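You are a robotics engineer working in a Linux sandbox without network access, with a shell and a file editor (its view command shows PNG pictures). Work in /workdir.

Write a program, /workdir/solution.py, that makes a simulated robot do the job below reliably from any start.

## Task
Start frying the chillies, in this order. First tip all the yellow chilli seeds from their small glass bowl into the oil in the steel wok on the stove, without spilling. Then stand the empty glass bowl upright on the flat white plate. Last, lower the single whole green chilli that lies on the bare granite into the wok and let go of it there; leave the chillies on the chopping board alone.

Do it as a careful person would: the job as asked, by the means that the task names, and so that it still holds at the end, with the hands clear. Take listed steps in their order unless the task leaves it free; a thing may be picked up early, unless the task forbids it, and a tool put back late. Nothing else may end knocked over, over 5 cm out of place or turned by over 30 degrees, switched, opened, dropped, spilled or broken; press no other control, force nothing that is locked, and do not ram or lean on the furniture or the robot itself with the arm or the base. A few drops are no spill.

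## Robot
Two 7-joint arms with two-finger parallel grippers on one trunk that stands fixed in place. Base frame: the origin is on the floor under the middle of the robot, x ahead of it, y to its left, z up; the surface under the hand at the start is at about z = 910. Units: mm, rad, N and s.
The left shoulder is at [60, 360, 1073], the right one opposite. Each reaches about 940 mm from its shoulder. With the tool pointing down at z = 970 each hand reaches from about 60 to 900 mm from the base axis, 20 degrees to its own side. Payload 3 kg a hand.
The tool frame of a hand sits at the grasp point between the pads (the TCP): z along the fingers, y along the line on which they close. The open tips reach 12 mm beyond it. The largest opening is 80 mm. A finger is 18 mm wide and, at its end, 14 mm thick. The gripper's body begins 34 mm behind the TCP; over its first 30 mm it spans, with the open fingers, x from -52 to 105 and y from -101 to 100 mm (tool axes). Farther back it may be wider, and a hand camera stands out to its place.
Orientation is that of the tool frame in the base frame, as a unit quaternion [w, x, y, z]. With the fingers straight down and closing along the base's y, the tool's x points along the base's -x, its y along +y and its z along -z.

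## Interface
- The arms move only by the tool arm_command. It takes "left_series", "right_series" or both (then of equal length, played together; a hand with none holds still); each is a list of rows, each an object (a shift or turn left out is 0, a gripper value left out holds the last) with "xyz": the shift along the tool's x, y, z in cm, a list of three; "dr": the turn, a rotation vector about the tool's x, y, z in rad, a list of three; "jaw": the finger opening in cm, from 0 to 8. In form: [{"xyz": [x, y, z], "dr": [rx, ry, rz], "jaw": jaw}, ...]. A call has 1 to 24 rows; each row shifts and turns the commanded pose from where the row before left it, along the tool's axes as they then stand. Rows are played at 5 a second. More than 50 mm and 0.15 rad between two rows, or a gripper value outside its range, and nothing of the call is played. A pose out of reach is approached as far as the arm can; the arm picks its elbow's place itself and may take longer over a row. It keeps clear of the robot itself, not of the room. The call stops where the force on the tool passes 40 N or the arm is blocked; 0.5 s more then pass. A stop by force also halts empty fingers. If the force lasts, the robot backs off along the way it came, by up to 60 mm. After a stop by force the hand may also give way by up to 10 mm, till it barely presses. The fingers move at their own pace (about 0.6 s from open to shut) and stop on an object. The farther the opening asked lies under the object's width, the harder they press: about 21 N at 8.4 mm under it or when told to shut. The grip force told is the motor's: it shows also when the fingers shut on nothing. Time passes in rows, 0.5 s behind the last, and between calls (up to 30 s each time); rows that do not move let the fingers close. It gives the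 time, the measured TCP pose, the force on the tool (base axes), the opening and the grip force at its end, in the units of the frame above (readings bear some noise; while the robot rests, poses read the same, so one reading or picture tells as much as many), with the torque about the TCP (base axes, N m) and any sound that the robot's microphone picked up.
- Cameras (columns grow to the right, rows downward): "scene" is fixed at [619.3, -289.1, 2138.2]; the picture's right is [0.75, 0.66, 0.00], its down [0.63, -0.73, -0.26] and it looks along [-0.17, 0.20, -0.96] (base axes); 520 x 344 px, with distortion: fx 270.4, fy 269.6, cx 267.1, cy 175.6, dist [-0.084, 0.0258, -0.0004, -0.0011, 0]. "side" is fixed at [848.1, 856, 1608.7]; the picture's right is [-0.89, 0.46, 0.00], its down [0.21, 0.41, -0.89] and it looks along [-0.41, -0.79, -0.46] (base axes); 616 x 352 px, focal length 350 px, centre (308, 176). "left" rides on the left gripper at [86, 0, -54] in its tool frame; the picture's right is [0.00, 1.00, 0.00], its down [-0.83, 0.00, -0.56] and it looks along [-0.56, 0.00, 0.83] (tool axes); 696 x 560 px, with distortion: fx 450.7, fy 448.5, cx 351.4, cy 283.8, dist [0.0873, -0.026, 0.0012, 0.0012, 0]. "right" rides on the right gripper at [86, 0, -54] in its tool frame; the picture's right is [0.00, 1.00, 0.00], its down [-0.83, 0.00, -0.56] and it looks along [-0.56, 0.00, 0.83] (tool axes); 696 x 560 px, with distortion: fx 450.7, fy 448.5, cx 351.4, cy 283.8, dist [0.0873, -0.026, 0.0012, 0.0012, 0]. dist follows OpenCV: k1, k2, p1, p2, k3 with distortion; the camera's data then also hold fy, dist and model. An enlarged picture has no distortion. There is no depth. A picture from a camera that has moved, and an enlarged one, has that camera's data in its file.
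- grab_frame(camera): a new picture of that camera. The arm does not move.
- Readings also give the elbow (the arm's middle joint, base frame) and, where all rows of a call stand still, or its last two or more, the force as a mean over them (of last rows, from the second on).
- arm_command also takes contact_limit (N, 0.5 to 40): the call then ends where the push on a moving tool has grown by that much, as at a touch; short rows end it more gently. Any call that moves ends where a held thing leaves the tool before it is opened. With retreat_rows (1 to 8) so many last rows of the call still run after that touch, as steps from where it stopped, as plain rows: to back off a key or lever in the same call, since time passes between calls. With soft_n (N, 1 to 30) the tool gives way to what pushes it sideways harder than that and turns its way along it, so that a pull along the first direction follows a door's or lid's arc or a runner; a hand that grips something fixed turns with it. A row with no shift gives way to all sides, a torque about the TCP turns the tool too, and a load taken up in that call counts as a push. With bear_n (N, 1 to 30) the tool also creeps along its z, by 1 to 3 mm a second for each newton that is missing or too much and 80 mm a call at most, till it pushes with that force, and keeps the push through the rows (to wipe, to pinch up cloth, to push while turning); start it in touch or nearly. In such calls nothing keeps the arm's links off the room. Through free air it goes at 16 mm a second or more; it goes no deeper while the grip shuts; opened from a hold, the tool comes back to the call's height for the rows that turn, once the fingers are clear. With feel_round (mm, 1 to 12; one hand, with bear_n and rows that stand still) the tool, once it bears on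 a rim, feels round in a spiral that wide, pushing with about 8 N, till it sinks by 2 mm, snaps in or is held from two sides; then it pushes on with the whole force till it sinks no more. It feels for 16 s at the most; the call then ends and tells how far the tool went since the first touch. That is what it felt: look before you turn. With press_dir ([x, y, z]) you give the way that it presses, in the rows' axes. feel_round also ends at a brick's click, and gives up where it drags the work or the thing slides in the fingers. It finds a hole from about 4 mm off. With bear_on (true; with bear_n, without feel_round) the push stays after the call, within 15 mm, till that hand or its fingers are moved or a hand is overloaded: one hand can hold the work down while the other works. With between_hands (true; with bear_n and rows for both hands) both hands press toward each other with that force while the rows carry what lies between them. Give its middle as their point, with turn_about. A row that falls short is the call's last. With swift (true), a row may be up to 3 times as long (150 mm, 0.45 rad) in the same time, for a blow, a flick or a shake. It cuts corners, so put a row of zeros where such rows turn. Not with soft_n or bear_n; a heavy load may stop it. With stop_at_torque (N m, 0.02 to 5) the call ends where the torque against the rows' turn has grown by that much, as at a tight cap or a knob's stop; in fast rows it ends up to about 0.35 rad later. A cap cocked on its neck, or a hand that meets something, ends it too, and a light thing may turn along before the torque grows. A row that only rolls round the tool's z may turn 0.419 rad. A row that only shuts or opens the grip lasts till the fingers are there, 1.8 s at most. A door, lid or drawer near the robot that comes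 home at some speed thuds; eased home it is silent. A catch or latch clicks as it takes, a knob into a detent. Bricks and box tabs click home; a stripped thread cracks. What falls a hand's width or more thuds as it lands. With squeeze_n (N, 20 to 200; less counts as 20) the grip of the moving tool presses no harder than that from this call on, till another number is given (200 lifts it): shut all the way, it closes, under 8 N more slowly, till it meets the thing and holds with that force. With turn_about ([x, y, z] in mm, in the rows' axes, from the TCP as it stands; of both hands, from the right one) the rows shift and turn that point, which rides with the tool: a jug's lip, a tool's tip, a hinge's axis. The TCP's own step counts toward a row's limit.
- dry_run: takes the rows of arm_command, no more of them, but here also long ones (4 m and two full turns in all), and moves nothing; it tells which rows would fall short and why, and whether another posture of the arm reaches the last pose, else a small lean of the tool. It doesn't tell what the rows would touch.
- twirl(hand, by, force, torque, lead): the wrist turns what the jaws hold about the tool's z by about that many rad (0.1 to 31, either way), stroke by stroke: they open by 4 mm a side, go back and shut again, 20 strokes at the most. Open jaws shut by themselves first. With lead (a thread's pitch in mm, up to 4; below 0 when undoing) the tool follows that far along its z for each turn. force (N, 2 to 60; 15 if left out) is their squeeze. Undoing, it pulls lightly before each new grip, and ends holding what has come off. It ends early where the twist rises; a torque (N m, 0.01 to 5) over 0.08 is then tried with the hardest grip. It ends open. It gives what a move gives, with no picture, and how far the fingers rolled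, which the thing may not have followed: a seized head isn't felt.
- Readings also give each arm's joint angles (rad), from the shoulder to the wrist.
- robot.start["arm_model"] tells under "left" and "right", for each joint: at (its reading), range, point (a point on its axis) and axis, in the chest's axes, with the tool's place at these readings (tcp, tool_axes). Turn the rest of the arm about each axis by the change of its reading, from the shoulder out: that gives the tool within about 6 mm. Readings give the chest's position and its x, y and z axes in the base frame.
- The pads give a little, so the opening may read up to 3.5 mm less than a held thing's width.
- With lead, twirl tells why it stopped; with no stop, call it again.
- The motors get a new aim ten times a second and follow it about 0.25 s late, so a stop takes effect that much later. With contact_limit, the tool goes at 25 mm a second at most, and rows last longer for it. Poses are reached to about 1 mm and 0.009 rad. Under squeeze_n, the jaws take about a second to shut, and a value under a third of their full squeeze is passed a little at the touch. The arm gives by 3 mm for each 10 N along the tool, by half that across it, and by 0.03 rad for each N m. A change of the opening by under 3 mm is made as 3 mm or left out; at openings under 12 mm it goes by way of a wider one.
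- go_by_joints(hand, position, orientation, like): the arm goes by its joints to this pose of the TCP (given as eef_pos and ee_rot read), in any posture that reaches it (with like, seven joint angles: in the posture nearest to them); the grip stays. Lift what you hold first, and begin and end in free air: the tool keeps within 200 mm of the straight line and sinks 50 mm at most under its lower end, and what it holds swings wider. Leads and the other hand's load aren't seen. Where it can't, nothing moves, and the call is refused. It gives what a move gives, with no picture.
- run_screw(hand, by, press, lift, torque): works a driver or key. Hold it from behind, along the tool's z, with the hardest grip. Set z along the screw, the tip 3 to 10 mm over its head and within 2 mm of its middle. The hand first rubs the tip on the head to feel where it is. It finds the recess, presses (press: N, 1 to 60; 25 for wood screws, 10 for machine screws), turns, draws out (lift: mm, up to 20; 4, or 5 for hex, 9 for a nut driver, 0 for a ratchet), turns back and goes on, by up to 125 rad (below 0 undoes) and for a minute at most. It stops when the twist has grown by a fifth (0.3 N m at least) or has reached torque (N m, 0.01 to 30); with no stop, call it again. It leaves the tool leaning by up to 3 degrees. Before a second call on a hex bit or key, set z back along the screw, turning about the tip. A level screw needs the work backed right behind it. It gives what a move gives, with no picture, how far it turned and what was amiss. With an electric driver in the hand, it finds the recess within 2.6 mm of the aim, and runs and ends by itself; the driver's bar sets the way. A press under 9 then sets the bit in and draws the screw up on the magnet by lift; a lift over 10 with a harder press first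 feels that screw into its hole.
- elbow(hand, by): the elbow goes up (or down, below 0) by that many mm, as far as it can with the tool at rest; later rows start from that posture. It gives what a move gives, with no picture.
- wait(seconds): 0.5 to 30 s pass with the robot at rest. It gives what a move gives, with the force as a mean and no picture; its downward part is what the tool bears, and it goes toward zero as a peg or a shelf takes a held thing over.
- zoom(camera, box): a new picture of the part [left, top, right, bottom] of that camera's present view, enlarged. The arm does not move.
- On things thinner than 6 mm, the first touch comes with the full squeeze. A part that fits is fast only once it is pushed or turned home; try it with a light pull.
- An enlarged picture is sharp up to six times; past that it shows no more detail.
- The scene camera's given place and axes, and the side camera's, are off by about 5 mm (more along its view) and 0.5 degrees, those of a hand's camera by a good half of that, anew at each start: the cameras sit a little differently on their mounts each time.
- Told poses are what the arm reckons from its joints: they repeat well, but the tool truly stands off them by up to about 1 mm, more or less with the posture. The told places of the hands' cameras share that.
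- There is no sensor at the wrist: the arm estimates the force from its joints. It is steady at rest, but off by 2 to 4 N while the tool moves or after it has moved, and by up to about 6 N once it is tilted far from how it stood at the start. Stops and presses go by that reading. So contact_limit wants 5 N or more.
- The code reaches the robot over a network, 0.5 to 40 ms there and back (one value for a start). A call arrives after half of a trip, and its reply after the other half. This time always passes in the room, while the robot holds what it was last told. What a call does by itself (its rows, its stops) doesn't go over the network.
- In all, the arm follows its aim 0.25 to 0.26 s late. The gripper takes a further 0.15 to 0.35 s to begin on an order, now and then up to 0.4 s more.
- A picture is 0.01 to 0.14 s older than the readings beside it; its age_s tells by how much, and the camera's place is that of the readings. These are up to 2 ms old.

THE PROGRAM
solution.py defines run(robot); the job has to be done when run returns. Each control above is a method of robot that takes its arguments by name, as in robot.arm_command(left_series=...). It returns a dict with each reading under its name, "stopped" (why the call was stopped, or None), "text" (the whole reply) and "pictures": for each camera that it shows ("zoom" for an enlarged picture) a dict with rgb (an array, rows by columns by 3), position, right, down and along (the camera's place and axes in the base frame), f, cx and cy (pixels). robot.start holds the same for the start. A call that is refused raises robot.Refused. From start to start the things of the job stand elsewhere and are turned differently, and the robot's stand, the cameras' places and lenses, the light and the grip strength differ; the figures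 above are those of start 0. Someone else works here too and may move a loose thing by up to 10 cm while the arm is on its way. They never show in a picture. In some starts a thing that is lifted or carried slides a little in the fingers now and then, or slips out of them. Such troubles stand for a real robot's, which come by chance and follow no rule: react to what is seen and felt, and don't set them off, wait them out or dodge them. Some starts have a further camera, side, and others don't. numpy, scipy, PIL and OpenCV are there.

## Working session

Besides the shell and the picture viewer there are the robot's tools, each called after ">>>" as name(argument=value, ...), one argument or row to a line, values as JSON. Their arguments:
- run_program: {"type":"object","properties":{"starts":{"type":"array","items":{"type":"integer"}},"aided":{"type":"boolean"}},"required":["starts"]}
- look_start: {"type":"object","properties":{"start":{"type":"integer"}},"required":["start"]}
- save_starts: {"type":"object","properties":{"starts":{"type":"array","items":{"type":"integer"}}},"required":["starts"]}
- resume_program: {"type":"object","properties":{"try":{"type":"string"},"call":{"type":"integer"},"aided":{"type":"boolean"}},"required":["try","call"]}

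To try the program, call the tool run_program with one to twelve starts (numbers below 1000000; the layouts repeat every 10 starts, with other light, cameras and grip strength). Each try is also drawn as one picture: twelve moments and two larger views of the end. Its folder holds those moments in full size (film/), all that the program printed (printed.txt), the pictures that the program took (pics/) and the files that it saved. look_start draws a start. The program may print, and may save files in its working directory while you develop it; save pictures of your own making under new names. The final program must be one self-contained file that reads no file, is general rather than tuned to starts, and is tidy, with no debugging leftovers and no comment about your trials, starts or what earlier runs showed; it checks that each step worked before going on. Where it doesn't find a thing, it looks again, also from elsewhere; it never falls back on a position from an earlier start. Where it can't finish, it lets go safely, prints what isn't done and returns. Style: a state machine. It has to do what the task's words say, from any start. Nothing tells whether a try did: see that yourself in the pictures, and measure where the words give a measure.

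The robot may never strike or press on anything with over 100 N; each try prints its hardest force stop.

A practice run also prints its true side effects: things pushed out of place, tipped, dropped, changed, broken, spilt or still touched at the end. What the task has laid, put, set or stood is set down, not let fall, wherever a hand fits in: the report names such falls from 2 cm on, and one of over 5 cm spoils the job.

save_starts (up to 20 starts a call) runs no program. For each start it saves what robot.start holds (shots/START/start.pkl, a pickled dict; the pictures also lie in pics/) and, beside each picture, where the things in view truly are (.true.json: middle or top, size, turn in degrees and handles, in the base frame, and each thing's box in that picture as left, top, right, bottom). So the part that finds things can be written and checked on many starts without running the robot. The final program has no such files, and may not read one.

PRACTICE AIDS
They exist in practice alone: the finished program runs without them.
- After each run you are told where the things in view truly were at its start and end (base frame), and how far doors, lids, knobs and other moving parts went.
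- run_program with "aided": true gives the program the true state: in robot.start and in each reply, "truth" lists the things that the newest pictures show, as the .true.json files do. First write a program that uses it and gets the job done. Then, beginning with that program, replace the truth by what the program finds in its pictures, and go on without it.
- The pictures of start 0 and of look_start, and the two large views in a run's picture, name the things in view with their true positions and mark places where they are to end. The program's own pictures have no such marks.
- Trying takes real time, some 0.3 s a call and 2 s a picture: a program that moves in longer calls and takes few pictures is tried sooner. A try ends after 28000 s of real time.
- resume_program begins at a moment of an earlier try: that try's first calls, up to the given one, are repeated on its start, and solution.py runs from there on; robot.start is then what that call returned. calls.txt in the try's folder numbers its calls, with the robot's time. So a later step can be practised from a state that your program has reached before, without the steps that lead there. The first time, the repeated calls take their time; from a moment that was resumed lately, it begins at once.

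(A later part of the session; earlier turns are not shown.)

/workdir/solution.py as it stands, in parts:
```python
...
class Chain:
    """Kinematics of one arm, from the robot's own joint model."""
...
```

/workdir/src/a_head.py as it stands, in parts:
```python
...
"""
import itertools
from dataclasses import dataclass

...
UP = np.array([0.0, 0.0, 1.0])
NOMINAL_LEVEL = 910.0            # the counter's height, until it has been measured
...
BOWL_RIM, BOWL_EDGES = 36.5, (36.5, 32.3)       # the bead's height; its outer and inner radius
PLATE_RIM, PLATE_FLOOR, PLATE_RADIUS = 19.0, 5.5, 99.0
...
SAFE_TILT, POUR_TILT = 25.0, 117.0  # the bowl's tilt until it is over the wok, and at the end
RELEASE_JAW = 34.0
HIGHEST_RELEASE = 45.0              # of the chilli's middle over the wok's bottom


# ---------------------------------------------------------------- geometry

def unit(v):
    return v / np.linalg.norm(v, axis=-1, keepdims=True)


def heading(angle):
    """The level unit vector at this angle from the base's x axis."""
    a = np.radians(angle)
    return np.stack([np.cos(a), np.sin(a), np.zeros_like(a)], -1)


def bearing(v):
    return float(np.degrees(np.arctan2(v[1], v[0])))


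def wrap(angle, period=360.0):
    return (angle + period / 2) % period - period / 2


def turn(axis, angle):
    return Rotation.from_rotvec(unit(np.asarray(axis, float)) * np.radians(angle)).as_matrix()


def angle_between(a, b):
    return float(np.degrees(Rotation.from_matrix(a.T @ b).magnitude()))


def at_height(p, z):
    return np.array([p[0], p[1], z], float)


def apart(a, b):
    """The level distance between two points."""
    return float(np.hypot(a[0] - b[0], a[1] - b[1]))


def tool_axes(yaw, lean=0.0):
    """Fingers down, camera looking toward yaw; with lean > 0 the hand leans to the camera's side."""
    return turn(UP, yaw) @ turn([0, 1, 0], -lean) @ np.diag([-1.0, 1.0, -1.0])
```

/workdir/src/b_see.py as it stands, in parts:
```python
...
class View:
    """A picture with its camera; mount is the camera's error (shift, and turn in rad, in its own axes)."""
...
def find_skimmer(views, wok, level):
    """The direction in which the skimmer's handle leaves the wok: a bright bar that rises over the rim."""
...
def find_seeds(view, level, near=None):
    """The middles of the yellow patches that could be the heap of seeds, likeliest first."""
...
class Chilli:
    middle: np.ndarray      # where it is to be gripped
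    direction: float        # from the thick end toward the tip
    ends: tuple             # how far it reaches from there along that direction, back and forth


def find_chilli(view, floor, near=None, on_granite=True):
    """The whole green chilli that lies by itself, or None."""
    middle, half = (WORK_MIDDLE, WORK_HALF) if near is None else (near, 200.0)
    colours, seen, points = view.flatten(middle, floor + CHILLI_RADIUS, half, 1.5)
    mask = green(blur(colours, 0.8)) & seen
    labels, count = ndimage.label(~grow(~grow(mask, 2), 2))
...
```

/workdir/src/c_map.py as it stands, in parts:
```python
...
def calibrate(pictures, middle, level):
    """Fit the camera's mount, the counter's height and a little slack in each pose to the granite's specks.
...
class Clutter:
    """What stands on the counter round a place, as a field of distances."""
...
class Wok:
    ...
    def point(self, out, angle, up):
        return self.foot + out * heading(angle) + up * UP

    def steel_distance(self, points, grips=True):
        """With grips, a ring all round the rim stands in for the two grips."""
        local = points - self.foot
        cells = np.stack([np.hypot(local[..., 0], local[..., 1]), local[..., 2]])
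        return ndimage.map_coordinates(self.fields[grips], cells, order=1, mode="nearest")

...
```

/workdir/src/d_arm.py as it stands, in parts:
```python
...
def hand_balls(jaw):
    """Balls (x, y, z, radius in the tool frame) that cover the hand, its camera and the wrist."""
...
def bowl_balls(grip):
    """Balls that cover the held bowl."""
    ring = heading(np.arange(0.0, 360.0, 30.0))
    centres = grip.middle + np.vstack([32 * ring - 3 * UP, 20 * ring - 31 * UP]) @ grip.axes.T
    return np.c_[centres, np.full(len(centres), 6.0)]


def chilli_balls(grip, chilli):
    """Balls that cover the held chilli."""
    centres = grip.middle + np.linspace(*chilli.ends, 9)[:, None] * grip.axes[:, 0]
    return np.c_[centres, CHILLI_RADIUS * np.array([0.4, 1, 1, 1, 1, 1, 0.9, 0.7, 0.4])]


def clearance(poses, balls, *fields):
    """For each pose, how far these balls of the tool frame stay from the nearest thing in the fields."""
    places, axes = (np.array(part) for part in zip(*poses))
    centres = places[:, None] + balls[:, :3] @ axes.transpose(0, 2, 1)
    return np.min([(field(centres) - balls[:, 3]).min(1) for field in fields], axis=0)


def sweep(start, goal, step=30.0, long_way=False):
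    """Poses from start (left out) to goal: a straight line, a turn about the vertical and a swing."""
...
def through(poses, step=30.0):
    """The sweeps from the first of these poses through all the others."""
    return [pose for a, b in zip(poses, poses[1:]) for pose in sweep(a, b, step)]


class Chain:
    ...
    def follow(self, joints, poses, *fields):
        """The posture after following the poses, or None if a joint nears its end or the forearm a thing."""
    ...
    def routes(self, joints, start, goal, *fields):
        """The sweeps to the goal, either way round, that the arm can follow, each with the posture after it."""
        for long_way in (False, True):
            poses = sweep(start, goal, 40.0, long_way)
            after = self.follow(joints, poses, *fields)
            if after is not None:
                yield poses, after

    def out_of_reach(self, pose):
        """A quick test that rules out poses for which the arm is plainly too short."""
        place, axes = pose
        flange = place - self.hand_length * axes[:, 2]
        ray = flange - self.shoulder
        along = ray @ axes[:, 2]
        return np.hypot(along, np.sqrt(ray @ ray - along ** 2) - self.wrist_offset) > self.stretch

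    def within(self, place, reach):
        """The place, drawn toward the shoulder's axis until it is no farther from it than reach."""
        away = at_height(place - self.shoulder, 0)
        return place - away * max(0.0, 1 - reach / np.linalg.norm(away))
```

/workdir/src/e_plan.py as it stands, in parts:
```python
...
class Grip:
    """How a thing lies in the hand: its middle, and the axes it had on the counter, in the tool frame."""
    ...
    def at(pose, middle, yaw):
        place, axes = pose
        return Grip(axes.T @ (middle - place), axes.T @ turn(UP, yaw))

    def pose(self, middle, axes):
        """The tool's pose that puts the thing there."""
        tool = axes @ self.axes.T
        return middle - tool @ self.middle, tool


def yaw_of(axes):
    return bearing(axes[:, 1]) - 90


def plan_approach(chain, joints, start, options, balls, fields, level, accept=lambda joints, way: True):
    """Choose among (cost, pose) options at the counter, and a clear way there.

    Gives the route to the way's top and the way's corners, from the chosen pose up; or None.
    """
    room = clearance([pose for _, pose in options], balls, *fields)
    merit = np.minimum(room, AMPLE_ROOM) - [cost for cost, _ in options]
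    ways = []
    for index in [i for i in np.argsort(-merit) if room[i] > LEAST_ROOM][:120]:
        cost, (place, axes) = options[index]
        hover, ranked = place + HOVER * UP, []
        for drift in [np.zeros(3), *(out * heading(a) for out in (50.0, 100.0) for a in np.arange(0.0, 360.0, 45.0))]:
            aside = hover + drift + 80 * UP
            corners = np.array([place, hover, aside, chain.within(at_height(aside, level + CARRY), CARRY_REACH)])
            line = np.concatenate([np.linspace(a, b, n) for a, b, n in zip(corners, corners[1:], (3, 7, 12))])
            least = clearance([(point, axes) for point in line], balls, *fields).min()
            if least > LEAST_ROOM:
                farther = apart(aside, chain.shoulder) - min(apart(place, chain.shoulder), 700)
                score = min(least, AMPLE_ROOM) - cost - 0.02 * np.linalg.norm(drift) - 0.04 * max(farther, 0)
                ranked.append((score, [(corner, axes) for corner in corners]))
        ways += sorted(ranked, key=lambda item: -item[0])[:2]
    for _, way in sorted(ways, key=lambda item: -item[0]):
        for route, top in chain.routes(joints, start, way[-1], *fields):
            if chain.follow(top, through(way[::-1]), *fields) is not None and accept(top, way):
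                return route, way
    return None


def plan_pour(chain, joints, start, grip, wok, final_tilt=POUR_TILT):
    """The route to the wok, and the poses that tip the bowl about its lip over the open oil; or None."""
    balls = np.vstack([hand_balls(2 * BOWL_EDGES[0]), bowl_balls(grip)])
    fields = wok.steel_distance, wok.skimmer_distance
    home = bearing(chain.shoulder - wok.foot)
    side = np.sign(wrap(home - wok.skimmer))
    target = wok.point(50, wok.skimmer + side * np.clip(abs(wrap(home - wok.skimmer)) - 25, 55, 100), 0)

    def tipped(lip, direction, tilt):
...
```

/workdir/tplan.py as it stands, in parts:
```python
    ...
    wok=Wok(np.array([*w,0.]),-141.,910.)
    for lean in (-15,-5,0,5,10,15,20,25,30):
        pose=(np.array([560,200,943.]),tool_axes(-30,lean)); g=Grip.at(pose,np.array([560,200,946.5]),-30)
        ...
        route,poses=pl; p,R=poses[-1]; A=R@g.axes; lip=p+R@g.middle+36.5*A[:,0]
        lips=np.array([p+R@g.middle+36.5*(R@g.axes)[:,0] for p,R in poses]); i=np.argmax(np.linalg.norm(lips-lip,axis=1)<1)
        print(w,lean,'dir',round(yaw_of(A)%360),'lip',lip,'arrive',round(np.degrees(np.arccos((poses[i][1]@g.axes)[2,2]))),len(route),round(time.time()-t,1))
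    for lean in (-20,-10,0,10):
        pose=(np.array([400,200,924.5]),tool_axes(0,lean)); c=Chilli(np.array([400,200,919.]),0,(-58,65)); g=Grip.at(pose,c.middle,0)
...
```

```bash
cd /workdir && python3 - <<'E'
p='/workdir/src/e_plan.py'; s=open(p).read()
a=s.index('def plan_pour')
s=s[:a]+'''def lowest_heights(poses, low, high, fits):
    """For each pose, the least rise between low and high at which fits(raised poses) holds."""
    places, axes = (np.array(part) for part in zip(*poses))
    low, high = np.full(len(poses), low), np.full(len(poses), high)
    for _ in range(7):
        height = (low + high) / 2
        free = fits(list(zip(places + height[:, None] * UP, axes)))
        low, high = np.where(free, low, height), np.where(free, height, high)
    return high


def plan_pour(chain, joints, start, grip, wok):
    """The route to the wok, and the poses that tip the bowl about its lip, low over the open oil; or None."""
    balls = np.vstack([hand_balls(2 * BOWL_EDGES[0]), bowl_balls(grip)])
    fields = wok.steel_distance, wok.skimmer_distance
    home = bearing(chain.shoulder - wok.foot)
    from_skimmer = wrap(home - wok.skimmer)
    target = wok.point(50, wok.skimmer + np.copysign(np.clip(abs(from_skimmer) - 25, 55, 100), from_skimmer), 0)

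    def tipped(lip, direction, tilt):
        axes = turn(UP, direction) @ turn([0, 1, 0], tilt)
        return grip.pose(lip - BOWL_EDGES[0] * axes[:, 0], axes)

    options = []
    for direction in home + np.arange(-30.0, 61.0, 10.0):
        tilts = np.arange(45.0, POUR_TILT + 1, 2.0)
        poses = [tipped(target - 12 * heading(direction), direction, tilt) for tilt in tilts]
        heights = lowest_heights(poses, WOK_RIM + 15, WOK_RIM + 150,
                                 lambda raised: clearance(raised, balls, *fields) > POUR_ROOM)
        pour = [(place + height * UP, axes) for (place, axes), height in zip(poses, np.maximum.accumulate(heights))]
        cost = heights[tilts > 80].mean() + 0.3 * abs(direction - home - 20)
        options += [(cost + 2 * late, direction, pour[late:]) for late in (0, 5, 10)]
    for _, direction, pour in sorted(options, key=lambda item: item[0]):
        gate = tipped(chain.within(wok.point(200, home, CARRY), CARRY_REACH), direction, 0)
        edge = tipped(wok.point(130, home, WOK_RIM + 75), direction, SAFE_TILT)
        entry = through([gate, edge, pour[0]], 15.0)
        if any(map(chain.out_of_reach, entry)) or clearance(entry + pour, balls, *fields).min() < POUR_ROOM - 3:
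            continue
        for route, there in chain.routes(joints, start, gate, *fields):
            if chain.follow(there, entry + pour[2::3] + pour[-1:], *fields) is not None:
                return route, [gate] + entry + pour[1:]
    return None


def plan_release(chain, joints, start, grip, chilli, wok):
    """The route to the wok and the corners of a way from where the chilli lies lowest in it; or None."""
    hand, body = hand_balls(RELEASE_JAW), chilli_balls(grip, chilli)
    fields = wok.steel_distance, wok.skimmer_distance
    bottom, disc = WOK_PROFILE[1][0], wok.point(SKIMMER_DISC[0], wok.skimmer, 0)

    def fits(poses):
        return (clearance(poses, hand, *fields) > RELEASE_ROOM) & (clearance(poses, body, *fields) > 1)

    options, dice = [], np.random.default_rng(0)
    for yaw in np.arange(0.0, 360.0, 15.0):
        best = np.zeros(4)      # the chilli's shift from the wok's middle, its pitch and its roll
        for spread in (1.0, 0.5, 0.25, 0.12):
            tries = np.vstack([best, best + spread * dice.normal(0, [30, 30, 14, 7], (120, 4))])
            middles = wok.foot + tries[:, :2] @ np.eye(2, 3)
            lies = turn(UP, yaw) @ Rotation.from_euler("YX", tries[:, 2:], degrees=True).as_matrix()
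            poses = [grip.pose(middle, lie) for middle, lie in zip(middles, lies)]
            heights = lowest_heights(poses, bottom, WOK_RIM + 40, fits)
            poses = [(place + height * UP, axes) for (place, axes), height in zip(poses, heights)]
            cost = heights + np.abs(tries[:, 2:]) @ [0.15, 0.2] \\
                + 0.15 * np.maximum(SKIMMER_DISC[1] - np.linalg.norm(middles - disc, axis=1), 0) \\
                + 1e3 * np.array([chain.out_of_reach(pose) for pose in poses])
            i = cost.argmin()
            best = tries[i]
        if heights[i] < bottom + HIGHEST_RELEASE:
            options.append((cost[i], poses[i]))
    for _, (place, axes) in sorted(options, key=lambda item: item[0]):
        for inward in (0.0, 0.2, 0.4):
            clear = place + 90 * (UP + inward * unit(at_height(chain.shoulder - place, 0)))
            gate = chain.within(at_height(clear, wok.foot[2] + CARRY), CARRY_REACH)
            way = [(corner, axes) for corner in (place, clear, gate)]
            down = through(way[::-1], 15.0)
            if clearance(down, hand, *fields).min() < RELEASE_ROOM - 1 or clearance(down, body, *fields).min() < 0:
                continue
            for route, there in chain.routes(joints, start, way[-1], *fields):
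                if chain.follow(there, down[1::2] + way[:1], *fields) is not None:
                    return route, way
    return None


'''
open(p,'w').write(s)
p='/workdir/tplan.py'; s=open(p).read()
s=s.replace("i=np.argmax(np.linalg.norm(lips-lip,axis=1)<1)","i=np.argmax(np.linalg.norm((lips-lip)[:,:2],axis=1)<1)").replace("'lip',lip,","'lip',lip,lips[[-17,-9],2],").replace("(-15,-5,0,5,10,15,20,25,30)","(0,10,15,20,25,30)").replace("(-20,-10,0,10)","(-25,-15,0,10)")
open(p,'w').write(s)
E
python3 tplan.py
```

```text
(622, -210) 0 dir 155 lip [ 585.98 -197.72 1241.85] [1146.93 1188.06] arrive 45 22 0.1
(622, -210) 10 dir 155 lip [ 585.98 -197.72 1207.05] [1130.05 1160.64] arrive 45 22 0.1
(622, -210) 15 dir 155 lip [ 585.98 -197.72 1192.28] [1130.05 1149.04] arrive 45 22 0.1
(622, -210) 20 dir 155 lip [ 585.98 -197.72 1178.57] [1130.05 1137.44] arrive 45 22 0.1
(622, -210) 25 dir 155 lip [ 585.98 -197.72 1164.86] [1130.05 1130.05] arrive 45 22 0.1
(622, -210) 30 dir 165 lip [ 586.7  -195.76 1153.26] [1130.05 1130.05] arrive 45 21 0.1
 chilli -25 mid [ 37.1  -16.19 139.61] r 40 ypr [150.     1.64   1.72] 1.2
 chilli -15 mid [ 38.9   11.39 136.54] r 41 ypr [180.     1.99   0.68] 1.0
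 chilli 0 mid [ -7.45  31.77 141.66] r 33 ypr [120.     0.89   1.26] 1.0
 chilli 10 mid [ 33.75   2.16 138.59] r 34 ypr [-15.    -2.78  -2.68] 1.0
(672, -210) 0 dir 157 lip [ 635.49 -199.26 1241.85] [1146.93 1188.06] arrive 45 22 0.1
(672, -210) 10 dir 157 lip [ 635.49 -199.26 1207.05] [1130.05 1160.64] arrive 45 22 0.1
(672, -210) 15 dir 167 lip [ 636.13 -197.28 1192.28] [1130.05 1149.04] arrive 45 21 0.1
(672, -210) 20 dir 167 lip [ 636.13 -197.28 1178.57] [1130.05 1137.44] arrive 45 21 0.1
(672, -210) 25 None 0.1
(672, -210) 30 None 0.1
 chilli -25 mid [  7.67  17.54 139.61] r 19 ypr [-165.      1.68   -0.45] 1.2
 chilli -15 mid [ 26.69   2.16 139.61] r 27 ypr [165.     4.67   4.78] 1.1
 chilli 0 mid [ -6.14  28.14 143.7 ] r 29 ypr [120.     8.08  -2.48] 1.0
 chilli 10 mid [ 25.3   -5.99 144.73] r 26 ypr [-30.    -9.84  -8.23] 1.0
(622, -160) 0 dir 157 lip [ 585.45 -149.39 1241.85] [1146.93 1188.06] arrive 45 22 0.1
(622, -160) 10 dir 157 lip [ 585.45 -149.39 1207.05] [1130.05 1160.64] arrive 45 22 0.1
(622, -160) 15 dir 157 lip [ 585.45 -149.39 1192.28] [1130.05 1149.04] arrive 45 22 0.1
(622, -160) 20 dir 157 lip [ 585.45 -149.39 1178.57] [1130.05 1137.44] arrive 45 22 0.1
(622, -160) 25 dir 157 lip [ 585.45 -149.39 1164.86] [1130.05 1130.05] arrive 45 22 0.1
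(622, -160) 30 dir 157 lip [ 585.45 -149.39 1153.26] [1130.05 1130.05] arrive 45 22 0.1
 chilli -25 mid [ 37.1  -16.19 139.61] r 40 ypr [150.     1.64   1.72] 1.1
 chilli -15 mid [ 36.55 -27.8  139.61] r 46 ypr [135.     5.37   0.96] 1.0
 chilli 0 mid [-11.7   39.   141.66] r 41 ypr [120.    -4.58   0.22] 1.0
 chilli 10 mid [ 33.75   2.16 138.59] r 34 ypr [-15.    -2.78  -2.68] 1.0
(672, -160) 0 dir 160 lip [ 635.19 -150.39 1241.85] [1146.93 1188.06] arrive 45 22 0.1
(672, -160) 10 dir 160 lip [ 635.19 -150.39 1207.05] [1130.05 1160.64] arrive 45 22 0.1
(672, -160) 15 dir 160 lip [ 635.19 -150.39 1192.28] [1130.05 1149.04] arrive 45 22 0.1
(672, -160) 20 dir 160 lip [ 635.19 -150.39 1178.57] [1130.05 1137.44] arrive 45 22 0.1
(672, -160) 25 dir 170 lip [ 635.74 -148.37 1164.86] [1130.05 1130.05] arrive 45 20 0.1
(672, -160) 30 dir 180 lip [ 635.94 -146.29 1153.26] [1130.05 1130.05] arrive 45 19 0.1
 chilli -25 mid [ 37.1  -16.19 139.61] r 40 ypr [150.     1.64   1.72] 1.2
 chilli -15 mid [ 38.9   11.39 136.54] r 41 ypr [180.     1.99   0.68] 1.1
 chilli 0 mid [ -0.44  23.31 142.68] r 23 ypr [-150.      5.28    0.35] 1.3
 chilli 10 mid [ 28.99   1.26 138.59] r 29 ypr [-15.    -1.44  -2.52] 1.1
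```

```bash
cd /workdir && cat > src/f_move.py <<'E'
# ---------------------------------------------------------------- moving

class Trouble(Exception):
    """A step has not worked."""


class Arm:
    """One arm with its gripper and its camera."""

    def __init__(self, robot, hand):
        self.robot, self.hand = robot, hand
        self.chain, self.reading = Chain(robot.start, hand), robot.start
        self.mount = np.zeros(6)
        camera, (place, axes) = View(robot.start["pictures"][hand]), self.pose
        self.camera = Grip(axes.T @ (camera.eye - place), axes.T @ camera.axes)

    @property
    def pose(self):
        rotation = Rotation.from_quat(np.roll(self.reading[f"{self.hand}_ee_rot"], -1))
        return np.array(self.reading[f"{self.hand}_eef_pos"], float), rotation.as_matrix()

    @property
    def joints(self):
        return np.array(self.reading[f"{self.hand}_joint angles"], float)

    @property
    def width(self):
        return self.reading[f"{self.hand}_gripper_width"]

    def send(self, rows, **options):
        self.reading = self.robot.arm_command(**{f"{self.hand}_series": rows}, **options)
        return self.reading["stopped"]

    def play(self, poses, **options):
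        """Pass through these poses, a row for each. Gives why the arm stopped, or None."""
        for first in range(0, len(poses), 22):
            place, axes = self.pose
            rows = []
            for goal, goal_axes in sweep(self.pose, poses[first], 45.0) + poses[first + 1:first + 22]:
                rows.append({"xyz": (axes.T @ (goal - place) / 10).tolist(),
                             "dr": Rotation.from_matrix(axes.T @ goal_axes).as_rotvec().tolist()})
                place, axes = goal, goal_axes
            if len(rows) > 24:
                return "the arm fell short"
            stopped = self.send(rows, **options)
            if stopped:
                return stopped
        return None

    def move(self, poses, **options):
        """Pass through these poses, and make sure of the last."""
        stopped = self.play(poses, **options)
        (place, axes), (goal, goal_axes) = self.pose, poses[-1]
        if stopped or np.linalg.norm(goal - place) > 10 or angle_between(axes, goal_axes) > 5:
            raise Trouble(stopped or "the arm fell short")

    def go(self, *corners, step=30.0, **options):
        self.move(through([self.pose, *corners], step), **options)

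    def set_jaw(self, opening, **options):
        self.send([{"jaw": opening / 10}], **options)

    def look(self):
        return View(self.robot.grab_frame(camera=self.hand)["pictures"][self.hand], mount=self.mount)

    def look_from(self, eye, target, yaw, *fields):
        """A picture of the target from the eye, or from as near to it as the arm gets; None if it can't."""
        for back, twist in itertools.product((0, 40, 80, 140, 200, 280), (0, -25, 25, -60, 60)):
            away = at_height(eye - self.chain.shoulder, 0)
            there = eye + unit(away) * (max(np.linalg.norm(away) - back, NEAREST_EYE) - np.linalg.norm(away))
            there[0] = max(there[0], NEAREST_EYE_X)
            along = unit(target - there)
            down = unit(np.cross(along, heading(yaw + twist + 90)))
            pose = self.camera.pose(there, np.c_[np.cross(down, along), down, along])
            if self.chain.out_of_reach(pose):
                continue
            for route, _ in self.chain.routes(self.joints, self.pose, pose, *fields):
                stopped = self.play(route)
                if stopped:
                    raise Trouble(stopped)
                return self.look()
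        return None


E
cat > src/g_job.py <<'E'
# ---------------------------------------------------------------- the job

class State(enum.Enum):
    STAND_ASIDE = enum.auto()
    FIND_WOK = enum.auto()
    FIND_PLATE = enum.auto()
    FIND_BOWL = enum.auto()
    TAKE_BOWL = enum.auto()
    POUR = enum.auto()
    STAND_BOWL = enum.auto()
    CHECK_BOWL = enum.auto()
    FIND_CHILLI = enum.auto()
    TAKE_CHILLI = enum.auto()
    LOWER_CHILLI = enum.auto()
    CHECK_CHILLI = enum.auto()
    DONE = enum.auto()


class Job:
    """The state machine: each state is the method of that name, and gives the next state."""

    def __init__(self, robot):
        self.robot = robot
        self.arm, self.watcher = Arm(robot, "left"), Arm(robot, "right")
        self.level = NOMINAL_LEVEL
        self.wok = self.plate = self.plate_clutter = self.bowl = self.chilli = self.clutter = self.grip = None
        self.poured = False

    def run(self):
        state, visits = State.STAND_ASIDE, collections.Counter()
        while state is not State.DONE:
            visits[state] += 1
            print(state.name)
            if visits[state] > 3:
                return
            state = getattr(self, state.name.lower())()

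    # ------------------------------------------------------------ looking

    def fixed_views(self):
        for camera in ("scene", "side"):
            if camera in self.robot.start["pictures"]:
                yield View(self.robot.grab_frame(camera=camera)["pictures"][camera], on_hand=False)

    def views(self, last_seen=None):
        """Pictures in which to seek a thing: from ever more places, as long as more are asked for."""
        places = ([] if last_seen is None else [last_seen]) + [None] + list(SEARCH_PLACES)
        for place in places:
            if place is None:
                yield from self.fixed_views()
                continue
            target = at_height(place, self.level)
            out = bearing(target - self.arm.chain.shoulder)
            view = self.arm.look_from(target - 120 * heading(out) + 480 * UP, target, out - 10)
            if view is not None:
                yield view

    def survey(self, place):
        """Pictures of a place from all round, with the camera and the counter's height fitted to them."""
        target = at_height(place, self.level)
        out = bearing(target - self.arm.chain.shoulder)
        views = [self.arm.look_from(target + radius * heading(out + angle) + SURVEY_HEIGHT * UP, target, out + yaw)
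                 for angle, radius, yaw in SURVEY]
        pictures = [view.picture for view in views if view is not None]
        fit = calibrate(pictures, target, self.level) if len(pictures) >= 4 else None
        if fit is None:
            raise Trouble("too little of the counter could be seen")
        views, self.arm.mount, self.level = fit
        return views

    def room(self, clutter):
        return clutter.distance, lambda points: self.wok.steel_distance(points, False), self.wok.skimmer_distance

    # ------------------------------------------------------------ states

    def stand_aside(self):
        self.watcher.go((PARK, tool_axes(20)), step=45.0)
        return State.FIND_WOK

    def find_wok(self):
        for view in itertools.chain([self.watcher.look()], self.fixed_views()):
            middle = find_wok(view, self.level)
            if middle is None:
                continue
            close = self.watcher.look_from(middle + [-170, 0, 340], middle, 0)
            self.watcher.go((PARK, tool_axes(20)), step=45.0)
            middle = None if close is None else find_wok(close, self.level, middle)
            skimmer = None if middle is None else find_skimmer([close], middle, self.level)
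            if skimmer is not None:
                self.wok = Wok(middle, skimmer, self.level)
                return State.FIND_PLATE
        raise Trouble("the wok is not to be seen")

    def find_plate(self):
        for view in self.views(self.plate):
            guess = find_plate(view, self.level)
            if guess is None:
                continue
            views = self.survey(guess)
            self.plate = agreed([find_plate(view, self.level, guess) for view in views])
            if self.plate is not None:
                self.plate_clutter = Clutter(views, self.plate, self.level, cylinder(self.plate, PLATE_RADIUS + 15, 14))
                return State.FIND_BOWL
        raise Trouble("the plate is not to be seen")

    def find_bowl(self):
        for view in self.views(self.bowl):
            for guess in find_seeds(view, self.level)[:2]:
                views = self.survey(guess)
                self.bowl = agreed([find_bowl(view, self.level, guess, 40.0) for view in views])
                if self.bowl is not None:
                    self.clutter = Clutter(views, self.bowl, self.level, cylinder(self.bowl, 52, 21))
                    return State.TAKE_BOWL
        raise Trouble("the bowl is not to be seen")

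    def take_bowl(self):
        arm = self.arm
        place = self.bowl - BOWL_DEPTH * UP
        options = [(0.7 * abs(lean - 20), (place, tool_axes(yaw, lean)))
                   for yaw in np.arange(0.0, 360.0, 10.0) for lean in (0, 5, 10, 15, 20, 25)]

        def pourable(joints, way):
            grip = Grip.at(way[0], self.bowl, yaw_of(way[0][1]))
            return plan_pour(arm.chain, joints, way[-1], grip, self.wok) is not None

        plan = plan_approach(arm.chain, arm.joints, arm.pose, options, hand_balls(80), self.room(self.clutter),
                             self.level, pourable)
        if plan is None:
            raise Trouble("there is no clear way to the bowl")
        route, (grasp, hover, aside, top) = plan
        arm.move(route)
        arm.go(aside)
        arm.go(hover, contact_limit=TOUCH)
        seen = find_bowl(arm.look(), self.level, self.bowl, 20.0)
        if seen is None or apart(seen, self.bowl) > 6:
            arm.go(aside, top)
            return State.FIND_BOWL
        grasp, hover = ((place + seen - self.bowl, axes) for place, axes in (grasp, hover))
        self.bowl = seen
        arm.go(hover, grasp, contact_limit=TOUCH)
        arm.look()
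        arm.set_jaw(0, squeeze_n=SQUEEZE)
        self.grip = Grip.at(arm.pose, self.bowl, yaw_of(grasp[1]))
        arm.look()
        arm.go(hover, step=12.0)
        arm.look()
        arm.go(aside, top, step=20.0)
        arm.look()
        return State.POUR

    def pour(self):
        arm = self.arm
        plan = plan_pour(arm.chain, arm.joints, arm.pose, self.grip, self.wok)
        if plan is None:
            raise Trouble("there is no way to pour")
        route, poses = plan
        arm.move(through([arm.pose] + route, 25.0))
        arm.look()
        arm.move(poses)
        self.robot.wait(seconds=1.5)
        arm.look()
        self.watcher.look()
        arm.move(poses[::-2] + poses[:1])
        arm.look()
        self.watcher.look()
        return State.STAND_BOWL

    def stand_bowl(self):
        arm = self.arm
        rim = at_height(self.plate, self.level + PLATE_FLOOR + BOWL_RIM)
        options = [(0.0, self.grip.pose(rim, turn(UP, yaw))) for yaw in np.arange(0.0, 360.0, 15.0)]
        plan = plan_approach(arm.chain, arm.joints, arm.pose, options, hand_balls(80), self.room(self.plate_clutter),
                             self.level)
        if plan is None:
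            raise Trouble("there is no clear way to the plate")
        route, (stand, hover, aside, top) = plan
        arm.move(route)
        arm.go(aside)
        arm.look()
        arm.go(hover)
        arm.play(through([hover, (stand[0] - 10 * UP, stand[1])], 10.0), contact_limit=TOUCH)
        arm.set_jaw(80)
        arm.go(hover, step=12.0)
        arm.go(aside, top)
        return State.CHECK_BOWL

    def check_bowl(self):
        next(self.views(self.plate))
        return State.FIND_CHILLI

    def find_chilli(self):
        for view in self.views():
            guess = find_chilli(view, self.level)
            if guess is None:
                continue
            views = self.survey(guess.middle)
            found = [find_chilli(view, self.level, guess.middle) for view in views]
            found = [chilli for chilli in found if chilli is not None]
            middle = agreed([chilli.middle for chilli in found])
            if middle is not None:
                self.chilli = min(found, key=lambda chilli: apart(chilli.middle, middle))
                self.clutter = Clutter(views, middle, self.level, self.chilli.covers)
                return State.TAKE_CHILLI
        raise Trouble("the chilli is not to be seen")

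    def take_chilli(self):
        arm, chilli = self.arm, self.chilli
        options = [(0.3 * abs(lean + 12), (at_height(chilli.middle, self.level + chilli_grip_height(lean)),
                                          tool_axes(chilli.direction + flip, lean)))
                   for flip in (0, 180) for lean in (-20, -12, -5, 0, 10)]
        plan = plan_approach(arm.chain, arm.joints, arm.pose, options, hand_balls(50), self.room(self.clutter),
                             self.level)
        if plan is None:
            raise Trouble("there is no clear way to the chilli")
        route, (grasp, hover, aside, top) = plan
        arm.set_jaw(50)
        arm.move(route)
        arm.go(aside)
        arm.look()
        arm.go(hover, contact_limit=TOUCH)
        arm.look()
        arm.go(grasp, contact_limit=TOUCH)
        arm.set_jaw(0, squeeze_n=SQUEEZE)
        self.grip = Grip.at(arm.pose, chilli.middle, chilli.direction)
        arm.look()
        arm.go(hover, step=12.0)
        arm.go(aside, top, step=20.0)
        arm.look()
        return State.LOWER_CHILLI

    def lower_chilli(self):
        arm = self.arm
        plan = plan_release(arm.chain, arm.joints, arm.pose, self.grip, self.chilli, self.wok)
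        if plan is None:
            raise Trouble("there is no way into the wok")
        route, (low, clear, gate) = plan
        arm.move(route)
        arm.go(clear)
        arm.look()
        arm.play(through([clear, low], 10.0), contact_limit=TOUCH)
        arm.look()
        self.watcher.look()
        arm.set_jaw(RELEASE_JAW)
        arm.look()
        arm.go(clear, step=12.0)
        arm.go(gate)
        return State.CHECK_CHILLI

    def check_chilli(self):
        self.watcher.look()
        return State.DONE


def run(robot):
    Job(robot).run()
E
python3 - <<'E'
p='/workdir/src/a_head.py'; s=open(p).read()
s=s.replace("import itertools\n","import collections\nimport enum\nimport itertools\n")
s=s.replace('''RELEASE_JAW = 34.0
''','''BOWL_DEPTH = 5.0                    # the TCP's depth under the bowl's bead
TOUCH, SQUEEZE = 6.0, 25.0          # N
RELEASE_JAW = 34.0
''')
s=s.replace('''

# ---------------------------------------------------------------- geometry''','''PARK = np.array([300.0, -480.0, 1400.0])    # where the right hand waits

# Viewpoints.
NEAREST_EYE, NEAREST_EYE_X = 280.0, 200.0   # from the shoulder, and ahead of the trunk
SEARCH_PLACES = ((500, 200), (750, 100), (450, 480), (400, -50), (700, 400))
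SURVEY_HEIGHT = 420.0
SURVEY = ((180, 220, -10), (110, 190, -50), (50, 140, -100), (0, 0, -130), (-50, 140, -160), (-110, 190, -130))


# ---------------------------------------------------------------- geometry''',1)
s=s.replace('''def tool_axes(''','''def agreed(places):
    """The place on which at least three sightings agree, or None."""
    places = [place for place in places if place is not None]
    groups = [[other for other in places if apart(place, other) < 5] for place in places]
    best = max(groups, key=len, default=[])
    return np.median(best, axis=0) if len(best) >= 3 else None


def cylinder(top, radius, margin):
    """A test for points that lie under a level disc, or up to margin over it."""
    return lambda points: (np.linalg.norm(points[..., :2] - top[:2], axis=-1) < radius) \\
        & (points[..., 2] < top[2] + margin)


def tool_axes(''')
open(p,'w').write(s)
p='/workdir/src/b_see.py'; s=open(p).read()
s=s.replace('''back and forth

''','''back and forth

    def covers(self, points):
        """Which points lie in the chilli or close round it."""
        along, across, up = np.moveaxis((points - self.middle) @ turn(UP, self.direction), -1, 0)
        return (along > self.ends[0] - 15) & (along < self.ends[1] + 15) & (np.abs(across) < 28) & (up < 28)

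''')
open(p,'w').write(s)
p='/workdir/src/e_plan.py'; s=open(p).read()
s=s.replace('''def plan_approach(''','''def chilli_grip_height(lean):
    """The TCP's height at which the fingertips just clear the counter."""
    return 2.5 + 12 * np.cos(np.radians(lean)) + 9 * abs(np.sin(np.radians(lean)))


def plan_approach(''')
open(p,'w').write(s)
E
cat > devwrap.py <<'E'


# ======== development wrapper ========
import pickle, time
_run = run
class _Spy:
    def __init__(s, robot):
        s.r=robot; s.start=robot.start; s.Refused=robot.Refused; s.n=0; s.log=open('log.txt','w'); s.last=robot.start
    def __getattr__(s, name):
        f=getattr(s.r,name)
        def call(**kw):
            import inspect
            where='/'.join(f'{x.function}' for x in inspect.stack()[1:7][::-1] if x.function not in ('run','send','play','<module>'))
            r=f(**kw); s.n+=1
            T=[(t['name'][:12],t['centre'],t.get('yaw'),t.get('tilt')) for t in r.get('truth',[]) if t['name'] in('chilli seed bowl','chilli','serving plate','steel kadai','steel skimmer')] if name in('grab_frame','zoom') else ''
            h='right' if 'right_series' in kw else 'left'
            o={k:(len(v) if k.endswith('series') else v) for k,v in kw.items()}
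            if name in('grab_frame','zoom'):
                cam=kw['camera']; pic=dict(r['pictures'][cam if name=='grab_frame' else 'zoom']); pic['truth']=r.get('truth'); pic['where']=where
                pic['read']={k:v for k,v in s.last.items() if k not in('pictures','text','arm_model','truth')}
                pickle.dump(pic,open(f'{s.n:03d}_{cam}.pkl','wb'))
                s.log.write(f"{s.n} {where} PIC {cam} {T}\n")
            else:
                s.last=r
                s.log.write(f"{s.n} t={r.get('t')} {where} {o} p={r.get(h+'_eef_pos')} F={r.get(h+'_contact_force')} w={r.get(h+'_gripper_width')}/{r.get(h+'_gripper_force')} q={np.round(r.get(h+'_joint angles',[]),2).tolist()} {('STOP '+r['stopped']) if r.get('stopped') else ''} {' '.join(l for l in r.get('text','').splitlines() if 'sound' in l or 'hear' in l or 'short' in l)}\n")
            s.log.flush()
            return r
        return call
def run(robot):
    spy=_Spy(robot)
    try: _run(spy)
    except Exception:
        import traceback; print(traceback.format_exc()[-700:]); spy.log.write(traceback.format_exc())
E
cat > build.sh <<'E'
#!/bin/bash
cd /workdir; cat src/[a-g]_*.py > solution.py
[ "$1" = dev ] && cat devwrap.py >> solution.py
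python3 -m pyflakes solution.py 2>/dev/null; python3 -c "import solution" && wc -l solution.py
E
chmod +x build.sh; ./build.sh dev
```

```text
1135 solution.py
```

>>> run_program(
  starts=[0,3],
  aided=true,
)

```text
start 0: the program ran to its end; ended at 188 s after 105 calls; force stops 0; side effects: none; picture: runs/006_start0/film.png
truly, at the start (base frame, mm): chilli seed bowl middle [531.0, 147.0, 929.0], turned -128.0 degrees; steel kadai middle [622.0, -210.0, 1076.0], turned -89.0 degrees; serving plate middle [427.0, 370.0, 920.0], turned 91.0 degrees; chilli middle [391.0, 106.0, 920.0], turned -5.0 degrees; steel skimmer middle [558.0, -265.0, 1103.0], turned -142.0 degrees; pan support middle [622.0, -210.0, 1012.0], turned -43.0 degrees; front left burner knob middle [472.0, -222.0, 954.0], turned to 0.0 degrees (shut 0.0, open 170.0)
truly, at the end (base frame, mm): chilli seed bowl middle [427.0, 369.0, 935.0], turned -82.0 degrees; steel kadai middle [622.0, -210.0, 1076.0], turned -89.0 degrees; serving plate middle [427.0, 370.0, 920.0], turned 91.0 degrees; chilli middle [653.0, -191.0, 1041.0], turned -9.0 degrees; steel skimmer middle [558.0, -266.0, 1103.0], turned -143.0 degrees; igniter button middle [490.0, -157.0, 951.0], slid to -0.0 (shut 0.0, open 6.0); pan support middle [622.0, -210.0, 1012.0], turned -43.0 degrees; front left burner knob middle [472.0, -222.0, 954.0], turned to 0.0 degrees (shut 0.0, open 170.0)
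truly, parts that move: front left burner knob turns from 0 (shut) to 170 (open) degrees: 0 at the start, 0 to 0 on the way, 0 at the end; igniter button slides from 0 (shut) to 6 (open) mm: -0 at the start, -0 to -0 on the way, -0 at the end; back left burner knob turns from 0 (shut) to 170 (open) degrees: 0 at the start, 0 to 0 on the way, 0 at the end; back right burner knob turns from 0 (shut) to 170 (open) degrees: 0 at the start, 0 to 0 on the way, 0 at the end; top drawer unit drawer slides from 0 (shut) to 475 (open) mm: 0 at the start, 0 to 0 on the way, 0 at the end; second drawer unit drawer slides from 0 (shut) to 475 (open) mm: 0 at the start, 0 to 0 on the way, 0 at the end
STAND_ASIDE
FIND_WOK
FIND_PLATE
FIND_BOWL
TAKE_BOWL
POUR
STAND_BOWL
CHECK_BOWL
FIND_CHILLI
TAKE_CHILLI
LOWER_CHILLI
CHECK_CHILLI

start 3: the program ran to its end; ended at 191 s after 104 calls; force stops 0; side effects: none; picture: runs/006_start3/film.png
truly, at the start (base frame, mm): chilli seed bowl middle [801.0, 54.0, 929.0], turned -63.0 degrees; steel kadai middle [622.0, -210.0, 1076.0], turned -89.0 degrees; serving plate middle [366.0, 382.0, 920.0], turned -2.0 degrees; chilli middle [402.0, 198.0, 920.0], turned 63.0 degrees
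truly, at the end (base frame, mm): chilli seed bowl middle [367.0, 381.0, 935.0], turned 66.0 degrees; steel kadai middle [622.0, -213.0, 1076.0], turned -90.0 degrees; serving plate middle [366.0, 382.0, 920.0], turned -2.0 degrees; chilli middle [625.0, -163.0, 1044.0], turned -60.0 degrees; steel skimmer middle [556.0, -265.0, 1103.0], turned -143.0 degrees; igniter button middle [490.0, -157.0, 951.0], slid to -0.0 (shut 0.0, open 6.0); large burner head middle [622.0, -210.0, 1008.0], turned -15.0 degrees; pan support middle [622.0, -210.0, 1012.0], turned -43.0 degrees; front left burner knob middle [472.0, -222.0, 954.0], turned to 0.0 degrees (shut 0.0, open 170.0); back left burner knob middle [472.0, -355.0, 954.0], turned to 0.0 degrees (shut 0.0, open 170.0)
truly, parts that move: front left burner knob turns from 0 (shut) to 170 (open) degrees: 0 at the start, 0 to 0 on the way, 0 at the end; igniter button slides from 0 (shut) to 6 (open) mm: -0 at the start, -0 to -0 on the way, -0 at the end; back left burner knob turns from 0 (shut) to 170 (open) degrees: 0 at the start, 0 to 0 on the way, 0 at the end; back right burner knob turns from 0 (shut) to 170 (open) degrees: 0 at the start, 0 to 0 on the way, 0 at the end; top drawer unit drawer slides from 0 (shut) to 475 (open) mm: 0 at the start, 0 to 0 on the way, 0 at the end; second drawer unit drawer slides from 0 (shut) to 475 (open) mm: 0 at the start, 0 to 0 on the way, 0 at the end
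STAND_ASIDE
FIND_WOK
FIND_PLATE
FIND_BOWL
TAKE_BOWL
POUR
STAND_BOWL
CHECK_BOWL
FIND_CHILLI
TAKE_CHILLI
LOWER_CHILLI
CHECK_CHILLI
```

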